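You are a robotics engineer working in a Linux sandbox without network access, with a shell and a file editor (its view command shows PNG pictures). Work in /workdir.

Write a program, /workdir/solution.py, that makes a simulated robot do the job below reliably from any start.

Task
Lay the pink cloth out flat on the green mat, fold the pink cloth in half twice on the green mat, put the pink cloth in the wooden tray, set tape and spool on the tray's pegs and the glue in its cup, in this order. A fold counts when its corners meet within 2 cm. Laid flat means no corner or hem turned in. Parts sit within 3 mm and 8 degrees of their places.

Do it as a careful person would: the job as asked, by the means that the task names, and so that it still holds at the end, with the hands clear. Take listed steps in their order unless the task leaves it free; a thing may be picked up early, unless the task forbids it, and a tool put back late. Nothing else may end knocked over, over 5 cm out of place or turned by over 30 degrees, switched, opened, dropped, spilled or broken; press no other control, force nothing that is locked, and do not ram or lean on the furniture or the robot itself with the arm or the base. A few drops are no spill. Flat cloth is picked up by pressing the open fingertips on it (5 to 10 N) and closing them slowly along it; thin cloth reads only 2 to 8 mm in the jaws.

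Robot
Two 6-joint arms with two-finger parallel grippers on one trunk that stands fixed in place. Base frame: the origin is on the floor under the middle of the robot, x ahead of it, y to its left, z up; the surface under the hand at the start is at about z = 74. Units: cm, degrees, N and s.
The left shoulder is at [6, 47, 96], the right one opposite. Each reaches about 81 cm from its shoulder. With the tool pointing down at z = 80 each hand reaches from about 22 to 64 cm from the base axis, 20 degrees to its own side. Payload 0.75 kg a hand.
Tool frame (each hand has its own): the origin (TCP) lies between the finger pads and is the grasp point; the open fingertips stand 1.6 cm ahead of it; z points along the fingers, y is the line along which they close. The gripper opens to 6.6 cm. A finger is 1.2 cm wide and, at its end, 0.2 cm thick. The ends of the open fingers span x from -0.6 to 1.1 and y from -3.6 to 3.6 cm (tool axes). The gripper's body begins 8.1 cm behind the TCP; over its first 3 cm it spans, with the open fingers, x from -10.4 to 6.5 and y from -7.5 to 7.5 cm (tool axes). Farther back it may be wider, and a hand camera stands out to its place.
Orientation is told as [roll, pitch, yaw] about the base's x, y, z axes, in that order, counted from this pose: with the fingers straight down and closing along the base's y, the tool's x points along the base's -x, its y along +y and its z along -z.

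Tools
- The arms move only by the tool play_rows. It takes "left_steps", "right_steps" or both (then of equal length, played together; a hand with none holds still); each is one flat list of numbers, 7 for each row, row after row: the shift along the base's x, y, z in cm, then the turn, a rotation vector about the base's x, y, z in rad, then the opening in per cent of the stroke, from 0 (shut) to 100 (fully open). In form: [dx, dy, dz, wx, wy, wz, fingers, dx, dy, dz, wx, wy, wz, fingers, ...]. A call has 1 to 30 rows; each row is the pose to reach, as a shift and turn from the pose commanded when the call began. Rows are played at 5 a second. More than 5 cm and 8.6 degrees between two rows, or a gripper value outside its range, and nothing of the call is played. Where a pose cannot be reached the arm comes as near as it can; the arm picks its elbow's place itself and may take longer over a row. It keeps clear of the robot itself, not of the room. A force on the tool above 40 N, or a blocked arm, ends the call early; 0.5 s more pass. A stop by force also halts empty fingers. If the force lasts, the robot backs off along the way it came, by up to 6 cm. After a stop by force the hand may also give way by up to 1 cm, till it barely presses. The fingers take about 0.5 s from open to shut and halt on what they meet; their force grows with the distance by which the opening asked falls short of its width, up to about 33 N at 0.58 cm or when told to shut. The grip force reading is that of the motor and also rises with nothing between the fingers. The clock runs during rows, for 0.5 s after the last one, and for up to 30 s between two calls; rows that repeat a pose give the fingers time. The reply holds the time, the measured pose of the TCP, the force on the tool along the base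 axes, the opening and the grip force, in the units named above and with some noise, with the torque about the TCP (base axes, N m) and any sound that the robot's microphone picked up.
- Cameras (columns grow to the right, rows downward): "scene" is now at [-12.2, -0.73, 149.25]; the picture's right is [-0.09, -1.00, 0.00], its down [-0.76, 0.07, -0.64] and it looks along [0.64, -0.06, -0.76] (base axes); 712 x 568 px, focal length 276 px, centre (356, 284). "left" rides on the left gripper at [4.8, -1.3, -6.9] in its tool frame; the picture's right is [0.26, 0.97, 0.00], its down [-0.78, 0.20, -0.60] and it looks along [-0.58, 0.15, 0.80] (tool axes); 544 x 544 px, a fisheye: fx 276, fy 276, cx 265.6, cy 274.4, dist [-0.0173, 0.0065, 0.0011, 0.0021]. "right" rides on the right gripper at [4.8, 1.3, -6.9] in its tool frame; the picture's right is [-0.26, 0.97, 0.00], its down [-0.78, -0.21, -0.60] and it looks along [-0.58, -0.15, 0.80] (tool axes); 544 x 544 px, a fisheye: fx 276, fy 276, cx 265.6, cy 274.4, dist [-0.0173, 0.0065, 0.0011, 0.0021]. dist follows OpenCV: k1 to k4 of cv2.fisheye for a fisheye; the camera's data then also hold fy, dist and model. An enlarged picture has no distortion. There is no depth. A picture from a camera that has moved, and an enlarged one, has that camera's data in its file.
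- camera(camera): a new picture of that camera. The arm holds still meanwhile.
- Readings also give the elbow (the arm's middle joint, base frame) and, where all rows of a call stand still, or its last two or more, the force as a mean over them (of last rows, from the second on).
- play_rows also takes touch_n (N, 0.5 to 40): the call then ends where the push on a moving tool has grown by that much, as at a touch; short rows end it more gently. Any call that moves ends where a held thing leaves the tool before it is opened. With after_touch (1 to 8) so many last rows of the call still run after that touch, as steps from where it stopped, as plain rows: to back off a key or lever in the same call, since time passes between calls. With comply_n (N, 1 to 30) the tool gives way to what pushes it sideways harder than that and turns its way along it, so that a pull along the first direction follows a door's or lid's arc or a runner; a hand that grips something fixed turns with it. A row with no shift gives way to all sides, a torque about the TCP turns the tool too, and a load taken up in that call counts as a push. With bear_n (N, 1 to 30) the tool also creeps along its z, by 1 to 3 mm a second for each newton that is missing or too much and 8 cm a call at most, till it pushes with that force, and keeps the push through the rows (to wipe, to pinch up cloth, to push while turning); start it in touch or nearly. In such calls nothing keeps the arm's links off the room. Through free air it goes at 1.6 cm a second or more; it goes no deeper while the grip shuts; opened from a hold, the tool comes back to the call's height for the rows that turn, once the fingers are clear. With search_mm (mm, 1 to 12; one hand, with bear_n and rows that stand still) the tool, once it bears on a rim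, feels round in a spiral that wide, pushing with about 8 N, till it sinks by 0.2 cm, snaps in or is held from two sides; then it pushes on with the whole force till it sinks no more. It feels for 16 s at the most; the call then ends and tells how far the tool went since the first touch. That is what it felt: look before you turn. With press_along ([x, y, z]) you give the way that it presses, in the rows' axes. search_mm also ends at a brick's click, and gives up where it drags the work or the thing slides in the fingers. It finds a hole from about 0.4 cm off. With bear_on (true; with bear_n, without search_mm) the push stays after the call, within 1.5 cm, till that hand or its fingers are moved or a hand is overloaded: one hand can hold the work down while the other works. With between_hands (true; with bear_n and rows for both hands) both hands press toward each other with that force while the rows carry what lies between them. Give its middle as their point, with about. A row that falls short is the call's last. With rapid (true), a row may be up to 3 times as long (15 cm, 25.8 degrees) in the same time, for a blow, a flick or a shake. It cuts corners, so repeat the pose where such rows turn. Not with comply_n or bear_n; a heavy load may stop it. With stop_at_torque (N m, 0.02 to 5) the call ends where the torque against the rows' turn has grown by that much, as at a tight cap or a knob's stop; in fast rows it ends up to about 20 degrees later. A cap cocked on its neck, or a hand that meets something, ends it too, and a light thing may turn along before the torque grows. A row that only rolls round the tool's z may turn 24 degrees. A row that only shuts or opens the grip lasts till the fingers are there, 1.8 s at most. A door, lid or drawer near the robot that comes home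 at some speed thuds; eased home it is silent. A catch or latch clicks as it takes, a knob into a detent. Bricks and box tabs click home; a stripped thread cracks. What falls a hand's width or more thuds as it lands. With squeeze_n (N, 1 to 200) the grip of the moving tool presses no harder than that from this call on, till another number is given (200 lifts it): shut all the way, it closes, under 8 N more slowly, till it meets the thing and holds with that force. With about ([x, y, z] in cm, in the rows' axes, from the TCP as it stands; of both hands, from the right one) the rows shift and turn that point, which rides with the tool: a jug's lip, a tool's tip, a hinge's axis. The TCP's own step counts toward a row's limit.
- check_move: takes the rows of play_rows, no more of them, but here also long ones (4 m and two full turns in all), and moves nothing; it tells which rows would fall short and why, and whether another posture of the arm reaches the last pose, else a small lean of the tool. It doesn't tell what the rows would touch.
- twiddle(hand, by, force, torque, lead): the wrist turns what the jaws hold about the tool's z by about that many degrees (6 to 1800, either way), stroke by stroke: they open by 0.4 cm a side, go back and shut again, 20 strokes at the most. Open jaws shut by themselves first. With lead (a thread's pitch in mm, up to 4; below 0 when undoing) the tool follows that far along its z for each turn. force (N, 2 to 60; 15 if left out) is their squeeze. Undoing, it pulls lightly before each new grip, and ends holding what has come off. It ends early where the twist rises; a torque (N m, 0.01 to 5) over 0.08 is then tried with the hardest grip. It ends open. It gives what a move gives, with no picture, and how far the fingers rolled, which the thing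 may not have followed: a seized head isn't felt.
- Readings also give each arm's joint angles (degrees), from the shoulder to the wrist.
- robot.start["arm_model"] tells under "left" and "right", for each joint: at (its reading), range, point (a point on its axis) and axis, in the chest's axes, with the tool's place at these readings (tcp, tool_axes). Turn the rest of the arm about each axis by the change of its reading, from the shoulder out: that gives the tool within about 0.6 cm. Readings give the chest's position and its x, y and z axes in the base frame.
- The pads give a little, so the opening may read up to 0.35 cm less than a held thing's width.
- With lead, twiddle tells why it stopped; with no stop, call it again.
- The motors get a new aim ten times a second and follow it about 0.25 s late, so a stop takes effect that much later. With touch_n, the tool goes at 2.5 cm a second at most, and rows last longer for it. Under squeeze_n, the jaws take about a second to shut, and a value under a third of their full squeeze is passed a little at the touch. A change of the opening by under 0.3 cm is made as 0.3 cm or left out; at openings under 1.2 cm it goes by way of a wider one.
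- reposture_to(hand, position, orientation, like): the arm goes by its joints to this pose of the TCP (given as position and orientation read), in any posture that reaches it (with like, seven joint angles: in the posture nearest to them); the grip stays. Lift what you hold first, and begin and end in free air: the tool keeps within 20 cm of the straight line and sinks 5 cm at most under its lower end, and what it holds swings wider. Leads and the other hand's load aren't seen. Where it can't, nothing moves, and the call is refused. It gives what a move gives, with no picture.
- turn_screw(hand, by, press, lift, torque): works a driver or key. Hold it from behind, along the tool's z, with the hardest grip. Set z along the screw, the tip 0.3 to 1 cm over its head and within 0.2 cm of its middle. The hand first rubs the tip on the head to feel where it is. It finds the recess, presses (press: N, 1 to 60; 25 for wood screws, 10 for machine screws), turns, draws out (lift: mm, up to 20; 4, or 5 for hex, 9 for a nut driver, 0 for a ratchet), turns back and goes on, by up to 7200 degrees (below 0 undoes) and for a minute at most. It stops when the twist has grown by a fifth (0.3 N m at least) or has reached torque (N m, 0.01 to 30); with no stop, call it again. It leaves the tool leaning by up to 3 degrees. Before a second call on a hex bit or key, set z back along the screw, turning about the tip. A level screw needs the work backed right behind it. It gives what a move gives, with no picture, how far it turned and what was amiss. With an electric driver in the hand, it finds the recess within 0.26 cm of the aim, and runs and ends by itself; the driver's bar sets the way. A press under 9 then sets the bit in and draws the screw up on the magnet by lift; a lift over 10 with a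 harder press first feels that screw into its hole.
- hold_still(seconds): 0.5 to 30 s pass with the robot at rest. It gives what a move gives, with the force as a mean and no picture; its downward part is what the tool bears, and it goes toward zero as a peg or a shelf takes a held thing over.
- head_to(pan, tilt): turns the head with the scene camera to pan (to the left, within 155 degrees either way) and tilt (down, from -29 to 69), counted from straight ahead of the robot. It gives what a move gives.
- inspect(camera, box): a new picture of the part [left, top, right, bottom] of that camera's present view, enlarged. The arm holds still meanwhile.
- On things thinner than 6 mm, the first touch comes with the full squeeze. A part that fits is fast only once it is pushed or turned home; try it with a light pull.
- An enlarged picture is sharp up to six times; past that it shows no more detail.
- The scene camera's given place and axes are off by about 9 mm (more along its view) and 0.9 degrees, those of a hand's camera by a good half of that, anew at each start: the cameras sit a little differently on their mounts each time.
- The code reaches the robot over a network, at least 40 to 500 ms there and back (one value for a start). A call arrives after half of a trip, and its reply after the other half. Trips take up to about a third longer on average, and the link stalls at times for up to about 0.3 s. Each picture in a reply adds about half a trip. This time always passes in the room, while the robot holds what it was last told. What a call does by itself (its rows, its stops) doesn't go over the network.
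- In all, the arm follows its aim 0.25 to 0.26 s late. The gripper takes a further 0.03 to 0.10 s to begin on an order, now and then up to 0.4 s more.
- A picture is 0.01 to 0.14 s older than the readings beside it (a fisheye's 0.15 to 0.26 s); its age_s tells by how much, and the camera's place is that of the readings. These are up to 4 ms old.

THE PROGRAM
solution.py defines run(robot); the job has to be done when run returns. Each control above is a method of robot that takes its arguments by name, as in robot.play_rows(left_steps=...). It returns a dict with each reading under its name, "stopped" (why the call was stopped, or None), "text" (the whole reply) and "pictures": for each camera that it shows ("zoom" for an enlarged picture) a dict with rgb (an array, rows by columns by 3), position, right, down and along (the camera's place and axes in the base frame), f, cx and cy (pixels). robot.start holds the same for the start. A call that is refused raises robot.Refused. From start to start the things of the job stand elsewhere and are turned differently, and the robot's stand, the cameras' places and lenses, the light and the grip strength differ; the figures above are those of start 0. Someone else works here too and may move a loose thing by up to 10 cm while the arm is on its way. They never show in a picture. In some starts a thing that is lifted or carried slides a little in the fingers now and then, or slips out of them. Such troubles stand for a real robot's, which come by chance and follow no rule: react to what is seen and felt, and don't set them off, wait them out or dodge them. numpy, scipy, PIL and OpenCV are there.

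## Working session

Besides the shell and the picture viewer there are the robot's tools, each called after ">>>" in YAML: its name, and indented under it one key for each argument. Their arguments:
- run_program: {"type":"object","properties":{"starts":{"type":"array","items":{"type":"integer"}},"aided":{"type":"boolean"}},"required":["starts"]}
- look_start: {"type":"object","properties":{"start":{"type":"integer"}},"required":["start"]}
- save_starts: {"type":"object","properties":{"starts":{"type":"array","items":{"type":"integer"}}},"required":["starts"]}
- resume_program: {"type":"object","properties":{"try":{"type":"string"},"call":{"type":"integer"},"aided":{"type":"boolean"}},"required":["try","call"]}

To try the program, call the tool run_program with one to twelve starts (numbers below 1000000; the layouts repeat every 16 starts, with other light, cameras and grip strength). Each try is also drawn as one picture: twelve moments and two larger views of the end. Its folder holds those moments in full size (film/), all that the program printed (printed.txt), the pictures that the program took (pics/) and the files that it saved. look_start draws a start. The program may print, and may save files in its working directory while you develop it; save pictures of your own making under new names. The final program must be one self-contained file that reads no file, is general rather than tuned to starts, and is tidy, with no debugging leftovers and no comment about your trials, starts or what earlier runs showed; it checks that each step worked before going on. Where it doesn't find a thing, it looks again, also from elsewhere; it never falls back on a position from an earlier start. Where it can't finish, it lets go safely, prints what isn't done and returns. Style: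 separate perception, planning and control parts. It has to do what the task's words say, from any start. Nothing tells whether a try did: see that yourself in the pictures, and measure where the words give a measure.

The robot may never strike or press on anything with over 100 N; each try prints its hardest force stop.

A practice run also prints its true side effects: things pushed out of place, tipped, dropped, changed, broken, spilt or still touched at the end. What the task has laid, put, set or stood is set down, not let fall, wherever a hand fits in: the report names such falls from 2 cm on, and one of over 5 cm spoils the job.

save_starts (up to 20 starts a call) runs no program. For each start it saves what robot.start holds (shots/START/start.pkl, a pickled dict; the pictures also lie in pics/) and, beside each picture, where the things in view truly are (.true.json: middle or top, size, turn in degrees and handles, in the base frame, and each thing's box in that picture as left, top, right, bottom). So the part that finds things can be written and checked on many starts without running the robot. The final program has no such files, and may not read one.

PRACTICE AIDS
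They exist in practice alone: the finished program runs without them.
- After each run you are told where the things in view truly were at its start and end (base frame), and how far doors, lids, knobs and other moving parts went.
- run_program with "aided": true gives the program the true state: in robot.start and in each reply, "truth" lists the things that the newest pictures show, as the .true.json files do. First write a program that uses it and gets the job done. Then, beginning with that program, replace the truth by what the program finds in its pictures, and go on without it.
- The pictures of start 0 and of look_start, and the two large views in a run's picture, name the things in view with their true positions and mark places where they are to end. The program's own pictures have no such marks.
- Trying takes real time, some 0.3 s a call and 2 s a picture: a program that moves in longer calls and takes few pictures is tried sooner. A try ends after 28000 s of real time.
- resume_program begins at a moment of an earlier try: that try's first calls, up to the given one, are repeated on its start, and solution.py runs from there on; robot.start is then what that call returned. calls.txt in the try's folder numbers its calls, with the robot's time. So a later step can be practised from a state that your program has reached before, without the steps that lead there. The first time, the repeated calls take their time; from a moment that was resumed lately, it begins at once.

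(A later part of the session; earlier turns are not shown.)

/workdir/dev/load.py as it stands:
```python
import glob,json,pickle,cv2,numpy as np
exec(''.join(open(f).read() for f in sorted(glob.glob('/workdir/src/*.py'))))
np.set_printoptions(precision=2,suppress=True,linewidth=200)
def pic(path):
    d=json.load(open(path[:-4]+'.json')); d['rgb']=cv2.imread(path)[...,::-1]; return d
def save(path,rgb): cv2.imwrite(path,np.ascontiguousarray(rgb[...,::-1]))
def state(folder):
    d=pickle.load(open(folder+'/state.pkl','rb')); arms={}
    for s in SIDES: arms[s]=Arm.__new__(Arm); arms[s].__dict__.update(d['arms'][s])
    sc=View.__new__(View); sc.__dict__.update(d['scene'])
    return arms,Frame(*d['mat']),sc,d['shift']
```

```bash
cd /workdir; cat src/75_fold.py src/95_job.py
```

```text
class Folder(ClothHands):
    """Folds the open cloth into a strip, and the strip into a packet."""
    STRIP_BERTHS = (7.5, 5.8, 8.6, 6.6)      # where the arch is raised, try by try: not every spot lifts both layers

    def __init__(self, rig, patience):
        super().__init__(rig)
        self.patience = patience

    def checked(self, folds):
        """How the cloth lies, if it is folded truly this often."""
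        sheet = Sheet(self.look(), self.rig.mat)
        if (sheet.flaw_as_folded(folds) if folds else sheet.flaw_as_open() / 1.7) > self.patience:
            raise Spoilt(f"the cloth does not lie true after {folds} folds")
        if sheet.extent > MAT_HALF and folds != 1:
            raise Spoilt("the cloth is not on the mat")
        return sheet

    def attempt(self, step, folds):
        """Does a step on the cloth, which is folded this often; again after a mishap that left it so."""
        for tries in range(4):
            sheet = self.checked(folds)
            try:
                return step(sheet, tries)
            except Trouble as trouble:
                print("folding:", trouble)
                self.put_down()
        raise Spoilt("the cloth could not be picked up")

    def run(self):
        self.attempt(self.fold_once, 0)
        self.attempt(self.fold_again, 1)
        self.checked(2)

    def near_grips(self, sheet, berth):
        grips = [plan_bite(self.rig.room(side), sheet.outline, near_nook(sheet, side), berth) for side in SIDES]
        if not all(grips):
            raise Spoilt("the cloth is out of place")
        return grips

    def fold_once(self, sheet, tries):
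        if not self.take(sheet.outline, self.near_grips(sheet, ARCH_BERTH + 1.2 * (tries % 2))):
            raise Trouble("a corner is not in the hand")
        self.turn_over(sheet, self.overhangs(sheet), 0.5, (0.0, -0.4))

    def fold_again(self, strip, tries):
        """Turns the strip lengthwise, takes its near end, and turns that over onto the far end."""
        goal = room_on_mat(self.rig.mat, (46.5, -3.0), (CLOTH / 2, CLOTH / 4))
        if norm(strip.corners.mean(0) - goal) > 2.5 or strip.sides[0] < strip.sides[1]:
            self.turn_strip(strip, goal)
            strip = self.checked(1)
        berth = self.STRIP_BERTHS[tries]
        if not self.take(strip.outline, [leaning_apart(grip, berth) for grip in self.near_grips(strip, berth)], 1.8):
            raise Trouble("a corner is not in the hand")
        overhangs = self.overhangs(strip)
        self.check_layers(near_nook(strip, "left"), overhangs[0][0])
        self.turn_over(strip, overhangs, 0.8, (0.6, 0.0))

    def turn_strip(self, strip, goal):
        """Slides the strip to the goal, its crease to the right."""
        middle, k = strip.corners.mean(0), int(strip.sides[0] > strip.sides[1])
        way = bearing(strip.middles[k] - strip.middles[k + 2]) % 360.0

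        def places(u):
            now = way + u * (180.0 + self.rig.mat.yaw - way)
            return {side: Place(at(middle + u * (goal - middle) + SIGN[side] * (11.0 + 0.3 * u) * toward(now), MAT_Z),
                                now - (260.0 if side == "left" else 90.0)) for side in SIDES}

        self.slide_round(strip.outline, places)

    def overhangs(self, sheet):
        """For each hand that has just taken a near corner, how far that stands out backward and outward."""
        rig, middle = self.rig, sheet.corners.mean(0)
        view, overhangs = rig.table_view(sheet.middles[1], (8.0, sheet.sides[1] / 2 + 5.0)), []
        for side in SIDES:
            nook, tips = near_nook(sheet, side), rig.tips(side)
            outline = find_cloth(view, middle, 30.0, tips[2])
            seen = outline.overhang(tips[:2], -nook.along, -nook.inward) if outline else None
            overhangs.append(np.array([TAIL, BITE - 0.5]) if seen is None else np.clip(seen, 0.5, (4.5, 3.2)))
        return overhangs

    def check_layers(self, nook, tail):
        """Lifts the left hand's corner a little, to see that no layer stays behind."""
        rig, start = self.rig, self.rig.place("left")
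        rig.go("left", start.moved(at(2.0 * nook.along + 1.2 * nook.inward, 5.0)), speed=1.5, settle=1)
        if self.look().depth(start.p[:2] - 0.7 * tail * nook.along) > -2.2:
            rig.go("left", start.moved(at(-0.5 * nook.inward, 0.0)), speed=1.5, settle=1)
            raise Trouble("a layer is not in the hand")

    def turn_over(self, sheet, overhangs, left_weight, excess):
        """Lifts the near end, which draws the cloth straight, sees where the far end then lies, and lays it on that.

        The weight tells how much the left corner counts where both cannot be met. The excess, forward and
        to the left, makes up for what the uppermost layer draws back when the packet is taken to the tray.
        """
        rig = self.rig
        pair = LeaningPair(rig, toward(rig.mat.yaw))
        pair.span = min(sheet.sides[1], CLOTH) - overhangs[0][1] - overhangs[1][1] - 0.2

        def far_end(sheet):
            """The bar's middle and heading with the held corners on the far ones."""
            across = unit(sheet.corners[0] - sheet.corners[3])
            left, right = (sheet.corners[k] - tail * toward(bearing(across) - 90.0) - SIGN[side] * 0.87 * bite * across
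                           for side, k, (tail, bite) in zip(SIDES, (0, 3), overhangs))
            half = unit(left - right) * pair.span / 2
            return left_weight * (left - half) + (1.0 - left_weight) * (right + half) + excess, bearing(half) - 90.0

        goal, heading = far_end(sheet)
        raised = goal - (CLOTH - 3.0) * toward(heading)
        pair.follow(pair.places(pair.middle, 5.0, 15.0), pair.places((pair.middle + raised) / 2, 9.5, 40.0, heading),
                    pair.places(raised, 15.0, 70.0, heading), speed=1.7, settle=2)
        goal, pair.heading = far_end(Sheet(self.look(), rig.mat))
        pair.set_down(goal, ((13.0, 13.0, 100.0), (7.0, 9.5, 125.0)))
        self.release(*SIDES)


class Stower(ClothHands):
    """Pinches the packet's closed corner, which ties its layers together, and draws it into the tray."""
    SIDE = "right"
    DEPTH = 3.7                  # from the corner to the pinch
    HIGH = 4.6
    # In the tray's frame: x, y, height and heading. The bend swings the trailing packet square to the tray.
    WAY_IN = ((-3.0, 12.0, HIGH, 95.0), (-4.0, -2.0, HIGH, 92.0), (-2.0, -5.5, HIGH, 100.0), (4.0, -6.4, 3.6, 125.0),
              (6.8, -6.5, 1.8, 135.0))

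    def run(self):
        rig = self.rig
        way = rig.mat.yaw + 45.0                 # from the closed corner to the packet's middle
        for _ in range(5):
            rig.survey()
            outline = self.look()
            if not outline.is_packet():
                break
            if self.is_stowed():
                return
            try:
                self.take_packet(Sheet(outline, Frame(outline.middle, way - 45.0)))
                try:
                    self.draw_in()
                finally:
                    way = rig.aim[self.SIDE].heading
            except Trouble as trouble:
                print("stowing:", trouble)
            self.put_down()
        self.fetch(self.look())
        raise Spoilt("the cloth does not lie folded in the tray")

    def is_stowed(self):
        tray = self.rig.tray
        outline = find_cloth(self.rig.table_view(tray.origin, 22.0), tray.origin, 22.0, TRAY_Z + 0.4)
        return bool(outline) and outline.is_packet() and np.abs(tray.to_local(outline.points)).max() < TRAY_HALF - 0.3

    def take_packet(self, packet):
        rig, corner = self.rig, packet.corners[2]
        way = bearing(packet.corners.mean(0) - corner)
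        stand = plan_touch(rig.arms[self.SIDE], corner + self.DEPTH * toward(way), way)
        if stand is None or abs(np.abs(rig.tray.to_local(stand.p)).max() - TRAY_HALF) < 3.6:
            raise Trouble("the packet's corner is not free")
        if not self.take(packet.outline, [Grip(self.SIDE, stand.at_height(rig.level_at(stand.p)))]):
            raise Trouble("the packet is not in the hand")

    def draw_in(self):
        """The hand always moves away from the packet, which trails on the table and over the rim."""
        rig, side, start = self.rig, self.SIDE, self.rig.place(self.SIDE)
        middle, (_, y) = start.p[:2] + 8.5 * toward(start.heading), rig.tray.to_local(start.p)
        if y > TRAY_HALF + 10.0:
            turning = wrap(100.0 - start.heading)
            rig.go(side, *[Place(at(middle - (9.2 + 7.0 * u) * toward(start.heading + u * turning), MAT_Z + self.HIGH),
                                 start.heading + 0.8 * u * turning) for u in (0.3, 0.65, 1.0)], speed=1.5)
            rig.tray = find_tray(rig.table_view(rig.tray.origin, 30.0), rig.tray.origin) or rig.tray
        steps = [step for step in self.WAY_IN[:-1] if step[1] < y - 3.0] + [self.WAY_IN[-1]]
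        rig.go(side, *[Place(at(rig.tray.to_base(step[:2]), MAT_Z + step[2]), rig.tray.yaw + step[3]) for step in steps],
               speed=1.4, settle=1)
        rig.fingers([side], 4.5)
        rig.go(side, rig.place(side).moved(7.0 * UP), speed=1.5)

    def fetch(self, outline):
        """Takes a cloth that lies badly in or by the tray back to the mat."""
        rig, side, tray = self.rig, self.SIDE, self.rig.tray
        if np.abs(tray.to_local(outline.points)).max(1).min() > TRAY_HALF + 4.0:
            return
        spots = np.mgrid[-7.0:7.1:1.0, -7.0:30.1:1.0].reshape(2, -1).T
        spots = tray.to_base(spots[np.abs(spots[:, 1] - TRAY_HALF) > 5.0])
        spot = max(spots, key=outline.depth)
        place = plan_touch(rig.arms[side], spot, tray.yaw)
        if place and outline.depth(spot) > 0.0 and self.take(outline, [Grip(side, place.moved(0.6 * UP))]):
            over_mat = Place(at(rig.mat.origin, MAT_Z + 30.0), tray.yaw)
            rig.go(side, rig.place(side).at_height(over_mat.p[2]), over_mat, over_mat.moved([0.0, -6.0, -26.0]), may_stop=True)
        self.put_down()


# ======================================================================== the whole job

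def fold_and_stow(rig, todo):
    """Takes the cloth through its steps; where one fails, the cloth is spread out afresh."""
    steps = list(todo)
    for tries, patience in enumerate((1.0, 1.0, 1.1, 1.2, 1.4, 2.0)):
        todo[:] = steps
        Spreader(rig, folded=tries > 0).run()
        todo.pop(0)
        try:
            Folder(rig, patience).run()
            todo.pop(0)
            Stower(rig).run()
            todo.pop(0)
            return
        except (Spoilt, Trouble) as trouble:
            print("starting over with the cloth:", trouble)
            ClothHands(rig).put_down()
    raise Trouble("the cloth keeps failing")


def run(robot):
    rig = Rig(robot)
    todo = ["lay the cloth out flat", "fold it twice", "put it in the tray", "set tape, spool and glue"]
    try:
        rig.calibrate()
        fold_and_stow(rig, todo)
        Setter(rig).run()
    except (Trouble, robot.Refused) as trouble:
        print(f"gave up ({trouble}); not done: {', '.join(todo)}")
        rig.let_go_safely()
```

```bash
cd /workdir; cat dev/m6.py; echo -----; cat dev/hooks.py; echo -----; cat dev/f1.py; echo ----; cat dev/r14.py; echo ----; cat dev/build.sh; echo ---; cat dev/harness.py 2>/dev/null | head -120
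```

```text
exec(open('/workdir/dev/load.py').read())
import sys
data=pickle.load(open(f'/tmp/mouths{sys.argv[1]}.pkl','rb')); data=[c for c in data if eval(sys.argv[2])]; print(len(data)); a,b=map(int,sys.argv[3:5]); out=[]
def find_mouth(view, edge, inward, floor):
    cell=0.05
    along=toward(bearing(inward)-90.0)
    d,u=np.mgrid[-1.6:3.0:cell,-4.0:4.0:cell]
    P=at(edge,floor)+u[...,None]*at(along,0)+d[...,None]*at(inward,0)
    rgb=view.sample(view.rgb,P); light=cv2.GaussianBlur(rgb,(0,0),1.0).max(2).astype(np.float32)
    cloth=colour_mask(rgb,(150,8),20,90)>0
    fl=np.percentile(light[~cloth],70) if (~cloth).sum()>200 else 100
    dark=(light<0.55*fl)
    return rgb,cloth,dark,fl
for c in data[a:b]:
    v=View(pic(c['file'])).posed(*c['view'])
    rgb,cloth,dark,fl=find_mouth(v,c['edge'],c['inward'],MAT_Z)
    im=rgb.copy(); im2=rgb.copy(); im2[dark]=(255,255,0); im2[cloth]=(200,0,0)
    im=cv2.resize(np.vstack([im[::-1],im2[::-1]]),None,fx=1.4,fy=1.4)
    cv2.putText(im,f"{c['d'].split('start')[-1]} {c['name'][:4]}{c['side'][0]} w{c['w']} {fl:.0f}",(2,12),0,.42,(0,0,255),1); out.append(im)
while len(out)%8: out.append(out[0]*0)
save('/tmp/m.png',np.vstack([np.hstack(out[k:k+8]) for k in range(0,len(out),8)]))
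-----
np.set_printoptions(precision=2, suppress=True, linewidth=250)
def _tc():
    t = _truth("pink cloth"); return t and np.array(t["own_corners"]) + at(_S.get("shift", np.zeros(2)), -74.3)
def _g(g): return (g.side, "B%+d/%d" % (g.blade.roll, g.blade.heading) if g.blade else "P", g.stand.p[:2], round(g.stand.heading), round(g.stand.tilt), round(float(g.cost), 1))
_wrap(ClothHands, "take", lambda r, w, o, grips, *a, **k: print("  take", [_g(g) for g in grips], "->", r, [w.rig.width(s) for s in SIDES]))
_wrap(Pair, "stretch", lambda r, p, most: print("   stretched %.1f -> %.1f" % (_S["span"], p.span)), lambda p, most: _S.update(span=p.span))
def _stage(w, *a, _n=""):
    if _S["t"] > globals().get("_LIMIT", 1e9) and _n in ("find_diagonal", "lay_from_end"): raise SystemError("time")
    print("STAGE", _n, [w.rig.width(s) for s in SIDES])
for _c, _ns in ((Spreader, "find_diagonal trail find_end lay_from_end"), (Folder, "fold_once turn_strip take_crease_end turn_over"), (Stower, "take_packet draw_in fetch"), (Setter, "run")):
    for _n in _ns.split(): _wrap(_c, _n, None, lambda w, *a, _n=_n: _stage(w, _n=_n))
_wrap(globals(), "open_ends", lambda r, o, *a: print("   hems", [(round(wrap(bearing(h.second.xy - h.first.xy) - 90.0)), round(float(h.doubt), 1)) for h in find_hems(o)[:4]]))
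def _shape(s): return "cover %.3f sides %s diag %s dents %s cham %s ext %.1f mid %s" % (s.cover, s.sides, s.diagonals, s.dents, s.chamfers, s.extent, s.corners.mean(0))
def _flat_after(r, w, s):
    c = _tc(); x = ""
    if c is not None:
        i = [int(np.argmin(np.linalg.norm(c[:, :2] - p, axis=1))) for p in s.corners]; c = c[i]; _S["order"] = i
        x = "TRUE open %s sides %s z %s err %s" % (_truth("pink cloth")["lies_open"], np.linalg.norm(c - np.roll(c, -1, 0), axis=1).round(1), c[:, 2].round(1), (s.corners - c[:, :2]).round(1).tolist())
    if s.cover > 0.6: print("  flat?", r, "flaw %.2f" % s.flaw_as_open(), _shape(s), x)
_wrap(Spreader, "is_flat", _flat_after)
def _fold_after(r, s, folds):
    c = _tc(); x = ""
    if c is not None:
        c = c[_S.get("order", [0, 1, 2, 3])]; d = np.linalg.norm(c[:, None] - c, axis=2)
        x = "TRUE gap %.1f" % (np.sort(d, 1)[:, 1].max() if folds == 1 else d.max()) + " far-near L %s R %s" % ((c[0] - c[1]).round(1), (c[3] - c[2]).round(1)) + (" L-R %s" % ((c[0] + c[1] - c[2] - c[3]) / 2).round(1) if folds == 2 else "")
    print("  folded?", folds, "flaw %.2f rough %.2f" % (r, s.outline.roughness(s.corners + 2.5 * np.array([unit(s.corners.mean(0) - c) for c in s.corners]), 0.1)), _shape(s), x)
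_wrap(Sheet, "flaw_as_folded", _fold_after)
def _zoom(w, *a):
    if not globals().get("_ZOOM"): return
    o = find_cloth(w.rig.table_view(np.array([47.0, -12.0]), (25.0, 45.0)), np.array([47.0, -12.0]), 36.0)
    if o: _save("zoom", w.rig.table_view(o.middle, np.ptp(o.points, axis=0) / 2 + 2.0, 1.0).rgb)
for _c, _n in ((Folder, "turn_over"),): _wrap(_c, _n, lambda r, w, *a: _zoom(w))
def _stowed(r, w, *a):
    c = _tc(); print("STOWED", r, c is not None and "gap %.1f" % np.linalg.norm(c[:, None] - c, axis=2).max(), c is not None and (c[_S.get("order", [0, 1, 2, 3])] - c.mean(0)).round(1).tolist())
    if r: _save("stowed", w.rig.table_view(w.rig.tray.origin, 15.0, 1.0).rgb)
_wrap(Stower, "is_stowed", _stowed)
_PN = {'tape': 'narrow green tape roll', 'spool': 'copper wire spool', 'glue': 'small white glue bottle'}
def _show_part(view, part, foot, axis, text):
    t = _truth(_PN[part.name]); im = view.rgb.copy(); lean = Rotation.align_vectors([axis], [UP])[0].as_matrix()
    for u in view.pixels(foot + rings_seen(part, part.rims, (view.p - foot) @ lean, 24)[0] @ lean.T): cv2.circle(im, u.round().astype(int).tolist(), 1, (255, 0, 255), -1)
    if _S.get("tray"):
        for u in view.pixels(np.array([at(_S["tray"].to_base(p), TRAY_Z) for p in [(TRAY_NEAR, y) for y in range(-12, 13)] + [(x, y) for x in range(-21, -12) for y in (-12.5, 12.5)]])): cv2.circle(im, u.round().astype(int).tolist(), 1, (0, 255, 255), -1)
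    print("   fit", part.name, _save(part.name, im), text, "axis", np.degrees(axis[:2]), "local", _S.get("tray") and _S["tray"].to_local(foot) - part.seat, "z %.2f" % foot[2], "truth", t and (t["centre"], t["tilt"]))
_wrap(globals(), "fit_part", lambda r, view, part, foot, axes, spread: view.lens is not None and spread is not UPRIGHT and _show_part(view, part, r[0], r[1], "moved %s share %.2f" % (r[0] - foot, r[2])))
_wrap(globals(), "refit_part", lambda r, view, part, e: _show_part(view, part, e if r is None else r, UP, "refit %s" % (None if r is None else r - e)))
def _tray_after(r, view, tray):
    if r: _S["tray"] = r
    if view.lens is not None: print("   tray", r and (r.origin - tray.origin, round(r.yaw - tray.yaw, 2)))
_wrap(globals(), "fit_tray", _tray_after)
_wrap(Rig, "survey", lambda r, w: print("SURVEY", w.tray, [(p.name, w.tray.to_local(f) - p.seat, _truth(_PN[p.name]) and (_truth(_PN[p.name])["centre"], _truth(_PN[p.name])["tilt"])) for p, f in w.standing.items()]))
_wrap(Room, "grasp", lambda r, room, part, foot: print("  grasp", part.name, r, "clear %.2f" % room.hand_clearance(r, grasp_opening(part))))
_wrap(Setter, "pick", lambda r, w, *a: print("  picked", w.rig.width("right"), r))
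_wrap(Setter, "insert", lambda r, w, *a: print("  inserted", r))
_wrap(Rig, "sink", lambda r, rig, side, *a, **k: print("     sink", r, rig.tips(side) - rig.aim[side].p, rig.reply[side + "_wrist_force"], rig.width(side)))
def _hand_pic(rig, sides, name):
    if not globals().get("_HANDPICS"): return ""
    keep = _S.get("truth")
    names = [_save(name + "_" + s[0], cv2.resize(View(rig.robot.camera(camera=s)["pictures"][s]).rgb[130:490, 90:450], (300, 300), interpolation=cv2.INTER_AREA)) for s in sides]
    _S["truth"] = keep
    return names
def _st(rig, sides): return [(s[0], rig.tips(s), np.array(rig.reply[s + "_wrist_force"])) for s in sides]
import random as _random
_rnd = _random.Random(int(_START) + 1000)
def _vary(w, *a):
    if globals().get("_VARY"):
        g = globals(); g.update({k: _rnd.choice(v) for k, v in _VARY.items()})
_wrap(ClothHands, "look", None, _vary)
def _low(rig, side):
    p, R = rig.pose(side); return (p + R @ TIPS - R[:, 1] * np.sign(R[2, 1]) * rig.width(side) / 2 - 0.6 * abs(R[2, 0]) * UP) - [0, 0, MAT_Z]
def _slide_in(self, strokes, width, _f=ClothHands.slide_in):
    rig = self.rig; follow = rig.follow; n = [0]
    def spy(*a, **k):
        r = follow(*a, **k); n[0] += 1
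        if n[0] == 1: print("     mouth", _st(rig, strokes), [k.inward for k in strokes.values()], _hand_pic(rig, strokes, "mouth"))
        else: print("     slid", r and "stopped", [(s[0], _low(rig, s) - at(k.point(0.7), k.floor - MAT_Z), round(k.slant()), np.array(rig.reply[s + "_wrist_force"])) for s, k in strokes.items()])
        return r
    rig.follow = spy
    try: _f(self, strokes, width)
    finally: del rig.follow
    print("     vary", {k: globals()[k] for k in globals().get("_VARY", {})})
ClothHands.slide_in = _slide_in
_wrap(Rig, "shut", None, lambda rig, *sides: print("     atcorner", [(s[0], _low(rig, s), rig.tips(s) - rig.aim[s].p) for s in sides], _hand_pic(rig, sides, "in") if globals().get("_INPICS") else ""))
_wrap(Rig, "untangle", None, lambda rig, side: print("UNTANGLE", side, rig.reply[side + "_joint angles"], rig.tips(side)))
_wrap(ClothHands, "scoop", lambda r, w, *a: print("  scooped", w.rig.width("right")))
def _clear_after(r, rig, paths, *a, **k):
    for s in paths:
        if not r and k.get("settle") and norm(rig.tips(s) - paths[s][-1].p) > 2.5: print("     SHORT", s, paths[s][-1].p, rig.tips(s), rig.reply[s + "_joint angles"])
    if "right" in paths and rig.tray is not None:
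        room = rig.room("right"); room.posts = room.posts[:-2]
        c = min(room.hand_clearance(p, rig.opening["right"]) for p in paths["right"])
        if c < 0.3: print("     TIGHT %.1f" % c, [p.p for p in paths["right"]][-2:])
_wrap(Rig, "follow", _clear_after)
def _held(rig, text, save=False):
    if "order" not in _S: return
    v = rig.table_view(np.array([46.0, -4.0]), (21.0, 22.0), 14.0)
    c = _tc()
    if c is None: return
    c = c[_S["order"]]; tips = [rig.tips(s) - [0, 0, 74.3] for s in SIDES]
    strip = norm(tips[0] - tips[1]) < 22
    rel = [c[0] - tips[0], c[1] - tips[0]] if strip else [c[1] - tips[0], c[2] - tips[1]]
    far = [c[3], c[2]] if strip else [c[0], c[3]]
    print("  HELD", text, _save(text, v.rgb) if save else "", "corner-tips", *[r.round(1) for r in rel], "tips", *[t.round(1) for t in tips], "far", *[f.round(1) for f in far], [rig.width(s) for s in SIDES])
_wrap(Folder, "overhangs", lambda r, w, *a: (print("  overhangs", r), _held(w.rig, "shut", True)))
_wrap(LeaningPair, "set_down", lambda r, p, goal, approach: len(approach) < 4 and (_held(p.rig, "down"), _zoom(p)))
_wrap(Outline, "depth", lambda r, o, xy: __import__("sys")._getframe(2).f_code.co_name == "check_layers" and print("  layers depth", r))
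_wrap(LeaningPair, "set_down", None, lambda p, goal, approach: len(approach) < 4 and (_held(p.rig, "raised", True), print("   goal", goal, p.heading, p.span)))
_wrap(Stower, "turn_packet", None, lambda w, *a: _stage(w, _n="turn_packet"))
-----
_LIMIT = 700
_ZOOM = True
_HANDPICS = False
_INPICS = False
def run(robot):
    rig = Rig(robot)
    rig.calibrate()
    try:
        fold_and_stow(rig, [1, 2, 3, 4])
    except (SystemError, Spoilt, Trouble) as t:
        print("gave up cloth", repr(t))
        ClothHands(rig).put_down()
    if _S["t"] < _LIMIT + 100:
        try: Setter(rig).run()
        except Trouble as t: print("gave up", t); rig.let_go_safely()
----
_ZOOM = True
_HANDPICS = True
def run(robot):
    q = open("/workdir/dev/queue").read().strip().split("\n"); open("/workdir/dev/queue", "w").write("\n".join(q[1:]))
    src, cmd = q[0].split(" ", 1)
    rig = _restore(robot, src); print(q[0], _time.strftime("%H:%M:%S"))
    exec(cmd, globals(), dict(rig=rig, F=Folder(rig, 3.0), S=Stower(rig)))
    print(_time.strftime("%H:%M:%S"))

def G(**k): globals().update(k)

def order(w):
    sh = Sheet(w.look(), w.rig.mat); c = _tc()[:, :2]
    if sh.cover > 0.6: _S["order"] = [int(np.argmin(np.linalg.norm(c - p, axis=1))) for p in sh.corners]
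    else:
        m = [re.search(r"\[\[.*\]\]", l).group(0) for l in last_flat()]
        c = np.array(eval(m[-1]))[:, :2]; c = c - c.mean(0)
        _S["order"] = [int(np.argmax(c @ w)) for w in Sheet.DIAGONALS]

import re
def last_flat(run="119"):
    L = open("/workdir/runs/%s_start%s/log.txt" % (run, _START)).read().split("\n")
    k = [i for i, l in enumerate(L) if "flat? True" in l][0]
    return [l for l in L[:k] if " look " in l][-1:]

def fold2(F): order(F); F.attempt(F.fold_again, 1); F.checked(2)
def stow(S):
    order(S); S.turn_packet(Sheet(S.look(), S.rig.mat)); S.rig.survey(); p = Sheet(S.look(), S.rig.mat); p.flaw_as_folded(2)
    S.take_packet(p); S.draw_into(S.rig.tray); S.put_down(); S.is_stowed(3.0)

def arch(F, width=2.4, force=6.0, inset=2.4, berth=5.5, tilt=33.0, wait=0, again=0):
    rig = F.rig; order(F); sheet = Sheet(F.look(), rig.mat)
    grips = [plan_bite(rig.room(side), sheet.outline, near_nook(sheet, side)) for side in SIDES]
    grips = [grip._replace(stand=standing_on(grip.nook.point(berth, inset), bearing(grip.nook.inward), tilt)) for grip in grips]
    F.hover(sheet.outline, {grip.side: grip.stand for grip in grips}, PINCH_WIDTH)
    rig.follow({grip.side: [grip.stand.moved(0.5 * UP)] for grip in grips}, speed=1.2, settle=1)
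    rig.gather(SIDES, force, width); _held(rig, "arched", True)
    if width < 2.0: rig.fingers(SIDES, 2.6)
    strokes = {}
    for grip in grips:
        edge = grip.nook.point((rig.tips(grip.side)[:2] - grip.nook.xy) @ grip.nook.along, 0.3)
        strokes[grip.side] = Stroke(grip.blade, edge, grip.nook.inward, rig.level_at(edge))
    rig.follow({side: [rig.place(side).moved(4.0 * UP), stroke.place(-3.0, 5.0, 0.0)._replace(roll=stroke.blade.roll / 5)] for side, stroke in strokes.items()}, speed=1.5)
    rig.follow({side: [stroke.place(depth, height, BLADE_WIDTH) for depth, height in ((-3.5, 2.5), (-2.0, 0.8))] for side, stroke in strokes.items()}, opening=BLADE_WIDTH, speed=2.0, settle=2)
    _held(rig, "mouth")
    _save("mouth", View(rig.robot.camera(camera="left")["pictures"]["left"]).rgb[20:470, 170:395])

def snap(rig, text):
    v = rig.table_view(rig.tray.to_base([0.0, 16.0]), (15.0, 30.0), 6.0); c = _tc()
    d = np.linalg.norm(c[:, None] - c, axis=2).max()
    print("  SNAP", text, _save(text, v.rgb), "gap %.1f" % d, (c - np.median(c, 0)).round(1).tolist(), rig.width("right"), rig.tips("right"))

def draw(S, roll, high=7.0, gap=2.0, out=((-9.25, 2.8), (-10.75, 6.3), (-10.75, 13.0)), low=1.3, y0=-7.25, heading=0.0):
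    rig, side, tray = S.rig, "right", S.rig.tray
    def place(x, y, z): return Place(at(tray.to_base([x, y]), z), tray.yaw + heading, 0.0, roll)
    high = MAT_Z + high
    snap(rig, "taken")
    rig.go(side, rig.place(side).at_height(high), place(1.0, 25.0, high), speed=2.0); snap(rig, "up")
    rig.go(side, place(1.0, 13.0, high), place(1.0, -0.25, TRAY_Z + 4.8), speed=2.0); snap(rig, "over")
    rig.go(side, place(1.0, y0, TRAY_Z + low), speed=1.5, settle=1); snap(rig, "low")
    rig.fingers([side], gap); snap(rig, "open")
    rig.go(side, *[place(1.0, y, TRAY_Z + z) for y, z in out], speed=1.0)
    S.put_down(); snap(rig, "done")

def exp_scoop(S, roll=30.0, **k):
    p = Sheet(S.look(), S.rig.mat); snap(S.rig, "start")
    S.scoop(p.outline, p.edge_middle(2), p.inwards[2], roll, 2.9); draw(S, roll, **k)

def exp_arch(S, width=2.4, roll=30.0, **k):
    rig = S.rig; p = Sheet(S.look(), rig.mat); snap(rig, "start")
    nook = Nook(p.corners[2], unit(p.corners[3] - p.corners[2]), p.inwards[2]); half = p.sides[2] / 2
    grip = plan_bite(rig.room("right"), p.outline, nook, half, half); print(_g(grip))
    S.take(p.outline, [grip], width); draw(S, roll, **k)

def exp_cross(S, inset=1.6, **k):
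    rig = S.rig; p = Sheet(S.look(), rig.mat); snap(rig, "start")
    stand = plan_touch(rig.arms["right"], p.edge_middle(2) + inset * p.inwards[2], bearing(p.inwards[2]) - 90.0); print(stand)
    S.take(p.outline, [Grip("right", stand)]); draw(S, 0.0, **k)

def exp_open(S, berth=5.5, width=2.4, pinch=False, inset=None, roll=30.0, **k):
    rig = S.rig; p = Sheet(S.look(), rig.mat); snap(rig, "start")
    nook = Nook(p.corners[1], unit(p.corners[2] - p.corners[1]), p.inwards[1])
    if inset: G(ARCH_INSET=inset)
    grip = plan_pinch(rig.room("right"), p.outline, nook, berth) if pinch else plan_bite(rig.room("right"), p.outline, nook, berth, berth, True); print(_g(grip))
    S.take(p.outline, [grip], width); snap(rig, "took")
    mid, start = p.corners.mean(0), rig.place("right"); b = bearing(start.p[:2] - mid) % 360.0
    turning = 90.0 - bearing(p.inwards[1])
    rig.go("right", start.at_height(MAT_Z + 4.0), *[Place(at(mid + (7.0 + 3 * u) * toward(b + u * (265.0 - b)), MAT_Z + 5.0), start.heading + u * turning, 0.0, start.roll) for u in (0.25, 0.5, 0.75, 1.0)], speed=1.5)
    draw(S, 0.0 if pinch else math.copysign(roll, start.roll), heading=round((start.heading + turning) / 90.0) * 90.0, **k)

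def exp_corner(S, depth=2.8, high=5.0, far=False):
    rig, side = S.rig, "right"; rig.survey(); p = Sheet(S.look(), rig.mat); snap(rig, "start"); tray = rig.tray
    mid = p.corners.mean(0); way = bearing(mid - p.corners[2])
    S.take(p.outline, [Grip(side, plan_touch(rig.arms[side], p.corners[2] + depth * toward(way), way))]); snap(rig, "took")
    def place(x, y, z, h): return Place(at(tray.to_base([x, y]), MAT_Z + z), tray.yaw + h)
    arc = [Place(at(mid - r * toward(way + a), MAT_Z + high), way + a * 0.8) for a, r in ((15, 11.0), (35, 13.0), (55, 16.0))]
    rig.go(side, *arc, speed=1.5); snap(rig, "arc")
    if far:
        rig.go(side, place(-3, 12, high, 95), place(-4, -2, high, 92), speed=1.5); snap(rig, "over")
        rig.go(side, place(-2, -5.5, high, 100), place(4, -6.5, high - 1, 125), place(6.8, -6.8, 1.8, 135), speed=1.2, settle=1)
    else:
        rig.go(side, place(6, 14, high, 105), place(7, -2, high, 95), speed=1.5); snap(rig, "over")
        rig.go(side, place(4, -5.5, high, 81), place(-4, -6.5, high - 1, 55), place(-6.8, -6.8, 1.8, 45), speed=1.2, settle=1)
    snap(rig, "low"); rig.fingers([side], 4.5); rig.go(side, rig.place(side).moved(7.0 * UP), speed=1.5)
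    S.put_down(); snap(rig, "done"); S.is_stowed(3.0)
----
#!/bin/bash
cd /workdir; cat src/*.py dev/$1.py dev/harness.py > solution.py; python3 -m py_compile solution.py; python3 -m pyflakes solution.py 2>/dev/null | head
---


# ======================================================================== dev harness
import time as _time, pickle as _pickle, traceback as _tb, os as _os, glob as _glob
np.set_printoptions(precision=1, suppress=True, linewidth=250)
_log = open("log.txt", "a")
_T0 = _time.time()
_S = {"t": 0.0, "n": 0, "call": 0, "pic": 0}
_print = print
_START = _os.getcwd().split("start")[-1]
def print(*a):
    _log.write("[%d %.0fs] " % (_S["call"], _S["t"]) + " ".join("%.2f" % x if isinstance(x, float) else str(x) for x in a) + "\n"); _log.flush()
class _Robot:
    def __init__(s, r): s._r = r; s.start = r.start; s.Refused = r.Refused
    def __getattr__(s, n):
        f = getattr(s._r, n)
        def g(**k):
            r = f(**k); _S["call"] += 1; _S["t"] = r.get("t", _S["t"])
            if r.get("stopped"): print("   STOP", r["stopped"])
            if n == "play_rows":
                x = [l for l in r["text"].split("\n") if not l.startswith(("left", "right", "chest", "head", "t:", "stop"))]
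                if x: print("   TEXT", x)
            if r.get("pictures"):
                _S["truth"] = r.get("truth") or []
            return r
        return g
def _truth(name):
    x = [t for t in _S.get("truth", []) if t["name"] == name]
    return x[-1] if x else None
def _save(name, rgb):
    _S["n"] += 1; n = "d%03d_%s.jpg" % (_S["n"], name); cv2.imwrite(n, np.ascontiguousarray(rgb[..., ::-1]), [1, 88]); return n
def _wrap(owner, name, after=None, before=None):
    if not (name in owner if isinstance(owner, dict) else hasattr(owner, name)): return
    f = owner[name] if isinstance(owner, dict) else getattr(owner, name)
    def g(*a, **k):
        if before: before(*a, **k)
        r = f(*a, **k)
        if after: after(r, *a, **k)
        return r
    if isinstance(owner, dict): owner[name] = g
    else: setattr(owner, name, g)
def _dump(rig, path="state.pkl"):
    _pickle.dump(dict(arms={s: a.__dict__ for s, a in rig.arms.items()}, mat=tuple(rig.mat), scene=rig.scene.__dict__, shift=_S.get("shift", 0), empty=getattr(rig, "empty", None), tray=rig.tray and tuple(rig.tray), standing={p.name: f for p, f in rig.standing.items()}), open(path, "wb"))
def _restore(robot, run):
    d = _pickle.load(open("/workdir/runs/%s_start%s/state.pkl" % (run, _START), "rb"))
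    rig = Rig.__new__(Rig); rig.robot = robot; rig.reply = robot.hold_still(seconds=0.5); rig.arms = {}
    for s in SIDES:
        rig.arms[s] = Arm.__new__(Arm); rig.arms[s].__dict__.update(d["arms"][s])
    rig.mat = Frame(*d["mat"]); rig.scene = View.__new__(View); rig.scene.__dict__.update(d["scene"]); _S["shift"] = d["shift"]
    rig.tray = Frame(*d["tray"]) if d.get("tray") else Frame(rig.mat.to_base([7.0, -37.0]), rig.mat.yaw); rig.standing = {p: d["standing"][p.name] for p in PARTS if p.name in d.get("standing", {})}
    rig.empty = d.get("empty") or {s: 0.0 for s in SIDES}
    rig.lag = {s: np.zeros(6) for s in SIDES}; rig.opening = {s: rig.width(s) if rig.width(s) > 1.0 else 0.0 for s in SIDES}; rig.aim = {}
    for s in SIDES:
        rig.opening[s] = min(rig.opening[s], STROKE); p, R = rig.pose(s); rig.aim[s] = Place(p, bearing(R[:, 1]) - 90.0)
    _S["rig"] = rig
    return rig
def _draw(o, view, centre, half):
    if half in (36.0, 30.0): return
    top = TopView(view, o.middle if o else centre, 27 if not o or o.area > 400 else 16, MAT_Z + .3, .12 if not o or o.area > 400 else .071)
    im = top.rgb.copy()
    if o:
        for c in o.corners():
            cv2.line(im, *[tuple(top.to_pixels(p).round().astype(int).tolist()) for p in (c.xy, c.xy + 1.5 * c.inward)], (0, 0, 255), 1)
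    t = _truth("pink cloth")
    if t:
        for i, c in enumerate(t["own_corners"]):
            u = top.to_pixels(np.array(c[:2]) + _S.get("shift", 0)).round().astype(int).tolist(); cv2.circle(im, u, 4, (255, 255, 0), 1); cv2.putText(im, str(i), (u[0] + 5, u[1]), 0, .4, (255, 255, 0))
    name = _save("scene", im); _S["im"] = (top, im, name)
    print("  look", name, o and "cover %.2f" % (o.area / CLOTH ** 2), t and t["own_corners"], t and t["lies_open"])
_wrap(globals(), "find_cloth", lambda o, view, centre, half, *a, **k: _draw(o, view, centre, half))
def _mark(w, outline, places, opening, *a, **k):
    top, im, name = _S["im"]
    for p in places.values():
        for k in (1, -1): cv2.circle(im, top.to_pixels(p.p[:2] + k * toward(p.heading + 90.0) * opening / 2).round().astype(int).tolist(), 3, (0, 255, 255), -1)
    cv2.imwrite(name, np.ascontiguousarray(im[..., ::-1]))
_wrap(ClothHands, "hover", None, _mark)
def _cal_after(r, rig):
    t = _truth("green mat"); _S["rig"] = rig
    if t: _S["shift"] = rig.mat.origin - t["top"][:2]
    print("calibrated", rig.mat, _S.get("shift"), [len(a.sightings) for a in rig.arms.values()], getattr(rig, "empty", None)); _dump(rig)
_wrap(Rig, "calibrate", _cal_after)
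if _os.path.exists("/workdir/dev/hooks.py"): exec(open("/workdir/dev/hooks.py").read())
_run = run
def run(robot):
    try: _run(_Robot(robot))
    except Exception: print(_tb.format_exc()); _print("EXC", _tb.format_exc()[-200:])
    if "rig" in _S: _dump(_S["rig"])
    print("real time %.0f" % (_time.time() - _T0))
```

```bash
cd /workdir; cat src/55_part_plan.py src/90_parts.py; ls dev; cat dev/m5.py | head -60
```

```text
# ======================================================================== planning: parts

class Room:
    """What stands about the mat, for telling how clear of it one arm's hand and its load stay."""
    DECK = (19.3, 83.6)          # the robot's own deck ends at this x, and is this high

    def __init__(self, arm, tray, standing, other_hand):
        self.arm, self.tray = arm, tray
        self.posts = [(foot, part.radius, foot[2] + part.height) for part, foot in standing.items()]
        self.posts += [(tray.to_base(part.seat), radius, TRAY_Z + part.lip) for part, radius in zip(PARTS, (1.2, 0.5, 2.3))]
        self.posts += [(arm.shoulder, 9.0, arm.shoulder[2]), (other_hand, 8.0, math.inf)]

    def clearance(self, points):
        z = points[:, 2]
        gaps = [np.maximum(np.linalg.norm(points[:, :2] - xy[:2], axis=1) - radius, z - top) for xy, radius, top in self.posts]
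        gaps.append(np.maximum(np.abs(self.tray.to_local(points)).max(1) - TRAY_HALF, z - TRAY_RIM_Z))
        gaps.append(np.maximum(points[:, 0] - self.DECK[0], z - self.DECK[1]))
        return float(np.min(gaps))

    def hand_clearance(self, place, opening):
        fingers = [(x * (0.65 + 0.28 * h), side * (opening / 2 + thick * min(0.25 + 0.38 * h, 2.6)), -h)
                   for h in (0.0, 1.2, 2.5, 4.0, 6.0, 8.0) for x in (-1, 0, 1) for side in (-1, 1) for thick in (0, 1)]
        body = [(x, y * half, -9.7) for x, half in ((-10.7, 3.0), (-7.0, 4.0), (-3.0, 7.5), (0.0, 7.5), (3.0, 7.5))
                for y in (-1.0, -0.5, 0.0, 0.5, 1.0)]
        camera = [(x, y, -7.5) for x in (4.0, 6.2) for y in (-3.0, 0.0, 3.0)]
        return self.clearance(place.p + np.array(fingers + body + camera) @ self.arm.rotation(place).T)

    def grasp(self, part, foot):
        """The grasp from above that stays clearest, is little tilted and needs little turning afterwards."""
        def merit(place):
            clearance = min(self.hand_clearance(place.moved(rise * UP), grasp_opening(part)) for rise in (0.0, 2.0, 4.0))
            return min(clearance, 1.3) - abs(place.tilt) / 60.0 - abs(place.heading - self.tray.yaw) / 200.0

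        places = [Place(foot + part.grip * UP, heading, tilt) for heading in range(-105, 106, 15) for tilt in (0, -10, -20)]
        return max(places, key=merit)

    def route(self, part, start, end):
        """Places that take a held part round whatever stands between, staying low for as long as they can."""
        def clearance(path):
            ring = np.array([at(part.radius * toward(a), z - part.grip) for a in range(0, 360, 30) for z in (0.0, part.height)])
            places = [Place(*(np.add(m, u * np.subtract(n, m)) for m, n in zip(a, b)))
                      for a, b in zip([start] + path, path) for u in np.linspace(0.1, 1.0, 10)]
            return min(min(self.clearance(place.p + ring), self.hand_clearance(place, 2 * part.radius)) for place in places)

        way, options = unit((end.p - start.p)[:2]), []
        for level, aside, back in itertools.product((0.0, 1.5, 7.0), (0.0, 4.0, -4.0, 8.0, -8.0), (5.5, 11.0)):
            via = end._replace(p=at(end.p[:2] - back * way + aside * way[::-1] * [-1, 1], end.p[2] + level))
            for rise in (start.p[2] + 1.3, via.p[2]):
                path = [start.at_height(rise), via._replace(heading=(start.heading + end.heading) / 2), end.moved(level * UP), end]
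                options.append((clearance(path[:3]), path))
                if options[-1][0] > 0.8:
                    return path
        return max(options, key=lambda option: option[0])[1]


def grasp_opening(part):
    return min(2 * part.radius + 1.7, STROKE)


# ======================================================================== the job: parts

class Hold(NamedTuple):
    """A held part's foot and axis in the tool's axes, the foot counted from the fingertips."""
    foot: np.ndarray
    axis: np.ndarray


class Setter:
    """Sets the parts on their pegs and in the cup, with the right hand."""
    SIDE = "right"

    def __init__(self, rig):
        self.rig, self.arm = rig, rig.arms[self.SIDE]

    def is_seated(self, part, foot):
        return foot is not None and norm(self.rig.tray.to_local(foot) - part.seat) < 0.35

    def run(self):
        rig = self.rig
        for _ in range(9):
            try:
                rig.park(self.SIDE)
                rig.survey()
                part = next((part for part in PARTS if not self.is_seated(part, self.find(part))), None)
                if part is None:
                    return
                foot = rig.standing.pop(part)
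                self.set(part, foot, rig.room(self.SIDE))
            except Trouble as trouble:
                print("setting:", trouble)
        raise Trouble("not all parts are in their places")

    def find(self, part):
        """A part's foot; one that the scene camera does not show is looked for with the hand's camera."""
        rig = self.rig
        for spot in rig.tray.to_base([[-17.0, 2.0], [-17.0, -17.0], [-17.0, 17.0], [0.0, -15.0]]):
            if part in rig.standing:
                break
            rig.go(self.SIDE, Place(at(spot, TABLE_Z + 18.0), rig.tray.yaw), opening=STROKE, settle=2)
            rig.spot(rig.hand_view(self.SIDE), part, spot, 16.0)
        if part not in rig.standing:
            raise Trouble(f"the {part.name} is not in view")
        return rig.standing[part]

    def grips(self, part):
        return abs(self.rig.width(self.SIDE) - 2 * part.radius + 0.2) < 0.5

    def set(self, part, foot, room):
        """Takes a part to its seat; if it does not go home there, it is put back where it stood."""
        rig, side = self.rig, self.SIDE
        try:
            hold = self.pick(part, foot, room)
            home = rig.place(side)
            route = room.route(part, home, self.over_seat(part, hold, part.lip + 1.3))
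            try:
                rig.go(side, *route[:2], speed=2.0)
                rig.go(side, *route[2:], speed=2.0, settle=2)
                if not any(self.insert(part, hold) for _ in range(3)):
                    raise Trouble(f"the {part.name} does not go home")
            except Trouble:
                if self.grips(part):
                    rig.go(side, rig.place(side).at_height(route[2].p[2]), route[1], route[0], speed=1.5, settle=1)
                    rig.go(side, home, speed=0.6, touch_n=10.0, may_stop=True)
                raise
        finally:
            rig.fingers([side], max(grasp_opening(part), rig.opening[side]))
            rig.go(side, rig.place(side).moved((part.height - part.grip + 2.0) * UP), speed=1.5, may_stop=True)

    def pick(self, part, expected, room):
        rig, side = self.rig, self.SIDE
        grasp = room.grasp(part, expected)
        above = grasp.at_height(expected[2] + max(part.height, 3.0) + 1.5)
        if part.height > 5.0:
            above = above.moved(at(-3.0 * toward(above.heading), 0.0))
        rig.go(side, above.at_height(TABLE_Z + 15.0), above, opening=STROKE, settle=2)
        foot = refit_part(rig.hand_view(side), part, expected)
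        if foot is None:
            raise Trouble(f"the {part.name} is not where it was")
        grasp = grasp._replace(p=foot + part.grip * UP)
        rig.opening[side] = grasp_opening(part)
        rig.home_in({side: grasp.at_height(foot[2] + part.height + 0.5)}, 0.2)
        rig.go(side, grasp, speed=1.0, settle=1)
        rig.fingers([side], 0.0, 0.0, squeeze_n=part.squeeze)
        if not self.grips(part):
            raise Trouble(f"the {part.name} is not in the hand")
        R = rig.pose(side)[1]
        return Hold((foot - rig.tips(side)) @ R * [1, 0, 1], UP @ R * [1, 0, 1])

    def over_seat(self, part, hold, height):
        """The place at which the held part stands upright, this high over its seat."""
        tilt = math.degrees(math.atan2(-hold.axis[0], -hold.axis[2]))
        place = Place(at(self.rig.tray.to_base(part.seat), TRAY_Z + height), self.rig.tray.yaw, tilt)
        return place.moved(-self.arm.rotation(place) @ hold.foot)

    def sight(self, part, hold):
        """Sees the tray and the held part in one picture; returns how the part is held."""
        rig = self.rig
        view, tips, R = rig.hand_view(self.SIDE), rig.tips(self.SIDE), rig.pose(self.SIDE)[1]
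        self.rig.tray = fit_tray(view, self.rig.tray) or self.rig.tray
        foot, axis, share = fit_part(view, part, tips + R @ hold.foot, turn("z", rig.aim[self.SIDE].heading),
                                     (0.2, 0.05, 0.06, 0.003, 0.02))
        if share < 0.35:
            raise Trouble(f"the {part.name} has shifted in the hand")
        return Hold((foot - tips) @ R, axis @ R)

    def height_over_seat(self, hold):
        return (self.rig.tips(self.SIDE) + self.rig.pose(self.SIDE)[1] @ hold.foot)[2] - TRAY_Z

    def insert(self, part, hold):
        """One try at lowering the part onto its seat; after a miss it is over the seat again."""
        rig, side = self.rig, self.SIDE
        hold = self.sight(part, hold)
        rig.home_in({side: self.over_seat(part, hold, part.lip + 0.3)}, 0.08)
        rig.sink(side, 1.2, touch_n=5.0)
        if self.height_over_seat(hold) > part.lip - 0.55:
            rig.fingers([side], 0.0, 0.0, 0.0, bear_n=6.0, search_mm=3, press_along=DOWNWARD)
        hold = self.sight(part, hold)
        if self.height_over_seat(hold) > part.lip - 0.55:
            rig.go(side, self.over_seat(part, hold, part.lip + 1.0), speed=1.0, settle=2)
            return False
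        rig.go(side, self.over_seat(part, hold, 0.0), speed=0.6, settle=1, may_stop=True)
        return True
a1.py
a2.py
a3.py
a4.py
a5.py
a6.py
arch.py
b1.py
bites.py
brief.py
build.sh
cam.py
e1.py
e2.py
e3.py
e4.py
f1.py
grid.py
h1.py
harness.py
hooks.py
last.sh
lib0.py
load.py
m1.py
m2.py
m3.py
m4.py
m5.py
m6.py
mock.py
mont.py
mouths.py
moved.py
p1.py
p2.py
queue
r1.py
r10.py
r11.py
r12.py
r13.py
r14.py
r2.py
r3.py
r4.py
r5.py
r6.py
r7.py
r8.py
r9.py
slides.py
src_118
src_119
t1.py
t2.py
t3.py
t4.py
t5.py
t6.py
t7.py
t8.py
t9.py
exec(open('/workdir/dev/load.py').read())
import sys
data=pickle.load(open(f'/tmp/mouths{sys.argv[1]}.pkl','rb')); data=[c for c in data if eval(sys.argv[2])]; print(len(data)); a,b=map(int,sys.argv[3:5]); out=[]
for c in data[a:b]:
    v=View(pic(c['file'])).posed(*c['view'])
    im=v.rgb.copy(); im=(255*(im/255.)**.7).astype(np.uint8); along=toward(bearing(c['inward'])-90)
    for k in np.arange(-4,4.1,1): cv2.circle(im,v.pixels(at(c['edge']+k*along,MAT_Z)).round().astype(int).tolist(),2,(255,255,0) if k else (0,0,255),-1)
    way=toward(bearing(c['inward'])+c['slant'])
    for k in np.arange(-2,2.1,.5): cv2.circle(im,v.pixels(at(c['edge']+k*way,MAT_Z)).round().astype(int).tolist(),1,(0,255,255),-1)
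    u=v.pixels(at(c['edge'],MAT_Z)).round().astype(int); im=cv2.getRectSubPix(im,(270,270),(float(u[0]),float(u[1])))
    cv2.putText(im,f"{c['d'].split('start')[-1]} {c['name'][:4]}{c['side'][0]} w{c['w']} W{c.get('ARCH_WIDTH')} I{c.get('ARCH_INSET')} s{c['slant']}",(2,12),0,.42,(0,0,255),1); out.append(im)
while len(out)%7: out.append(out[0]*0)
save('/tmp/m.png',np.vstack([np.hstack(out[k:k+7]) for k in range(0,len(out),7)]))
```

```bash
cd /workdir; ls /tmp/*.pkl; cat dev/mouths.py; python3 dev/m5.py 119 "c['side']=='right'" 0 28; cp /tmp/m.png /tmp/m5.png; python3 dev/m6.py 119 "c['side']=='right'" 0 24
```

```text
/tmp/mouths119.pkl
import sys,re,cv2,numpy as np,glob
run=sys.argv[1]; want=sys.argv[2]; out=[]
for d in sorted(glob.glob(f'runs/{run}_start*'),key=lambda s:int(s.split('start')[-1])):
    m=i=None; stop=False
    for l in open(d+'/log.txt'):
        if '  mouth' in l: m=re.findall(r"'(d\d+_mouth_.\.jpg)'",l); stop=False
        elif '  pressed' in l: i=re.findall(r"'(d\d+_in_.\.jpg)'",l); stop='stopped' in l
        elif 'take [' in l and m:
            w=eval(l[l.rfind('['):]); rolls=re.findall(r"'(B[^']*)'",l)
            for a,b,r in zip(m,i,rolls):
                ww=w[a[-5]=='r']; kind='stop' if stop else 'ok' if ww>0.105 else 'miss'
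                if kind!=want: continue
                im=np.hstack([cv2.imread(f'{d}/{x}') for x in (a,b)]); cv2.putText(im,f"{d.split('start')[-1]} {a[:4]}{a[-5]} {r} w{ww}",(3,16),0,.55,(0,255,255),2); out.append(im)
            m=None
print(len(out))
a,b=(int(x) for x in sys.argv[3:5]) if len(sys.argv)>3 else (0,18); out=out[a:b]
while len(out)%3: out.append(out[0]*0)
cv2.imwrite('/tmp/m.png',np.vstack([np.hstack(out[k:k+3]) for k in range(0,len(out),3)]))
83
83
```

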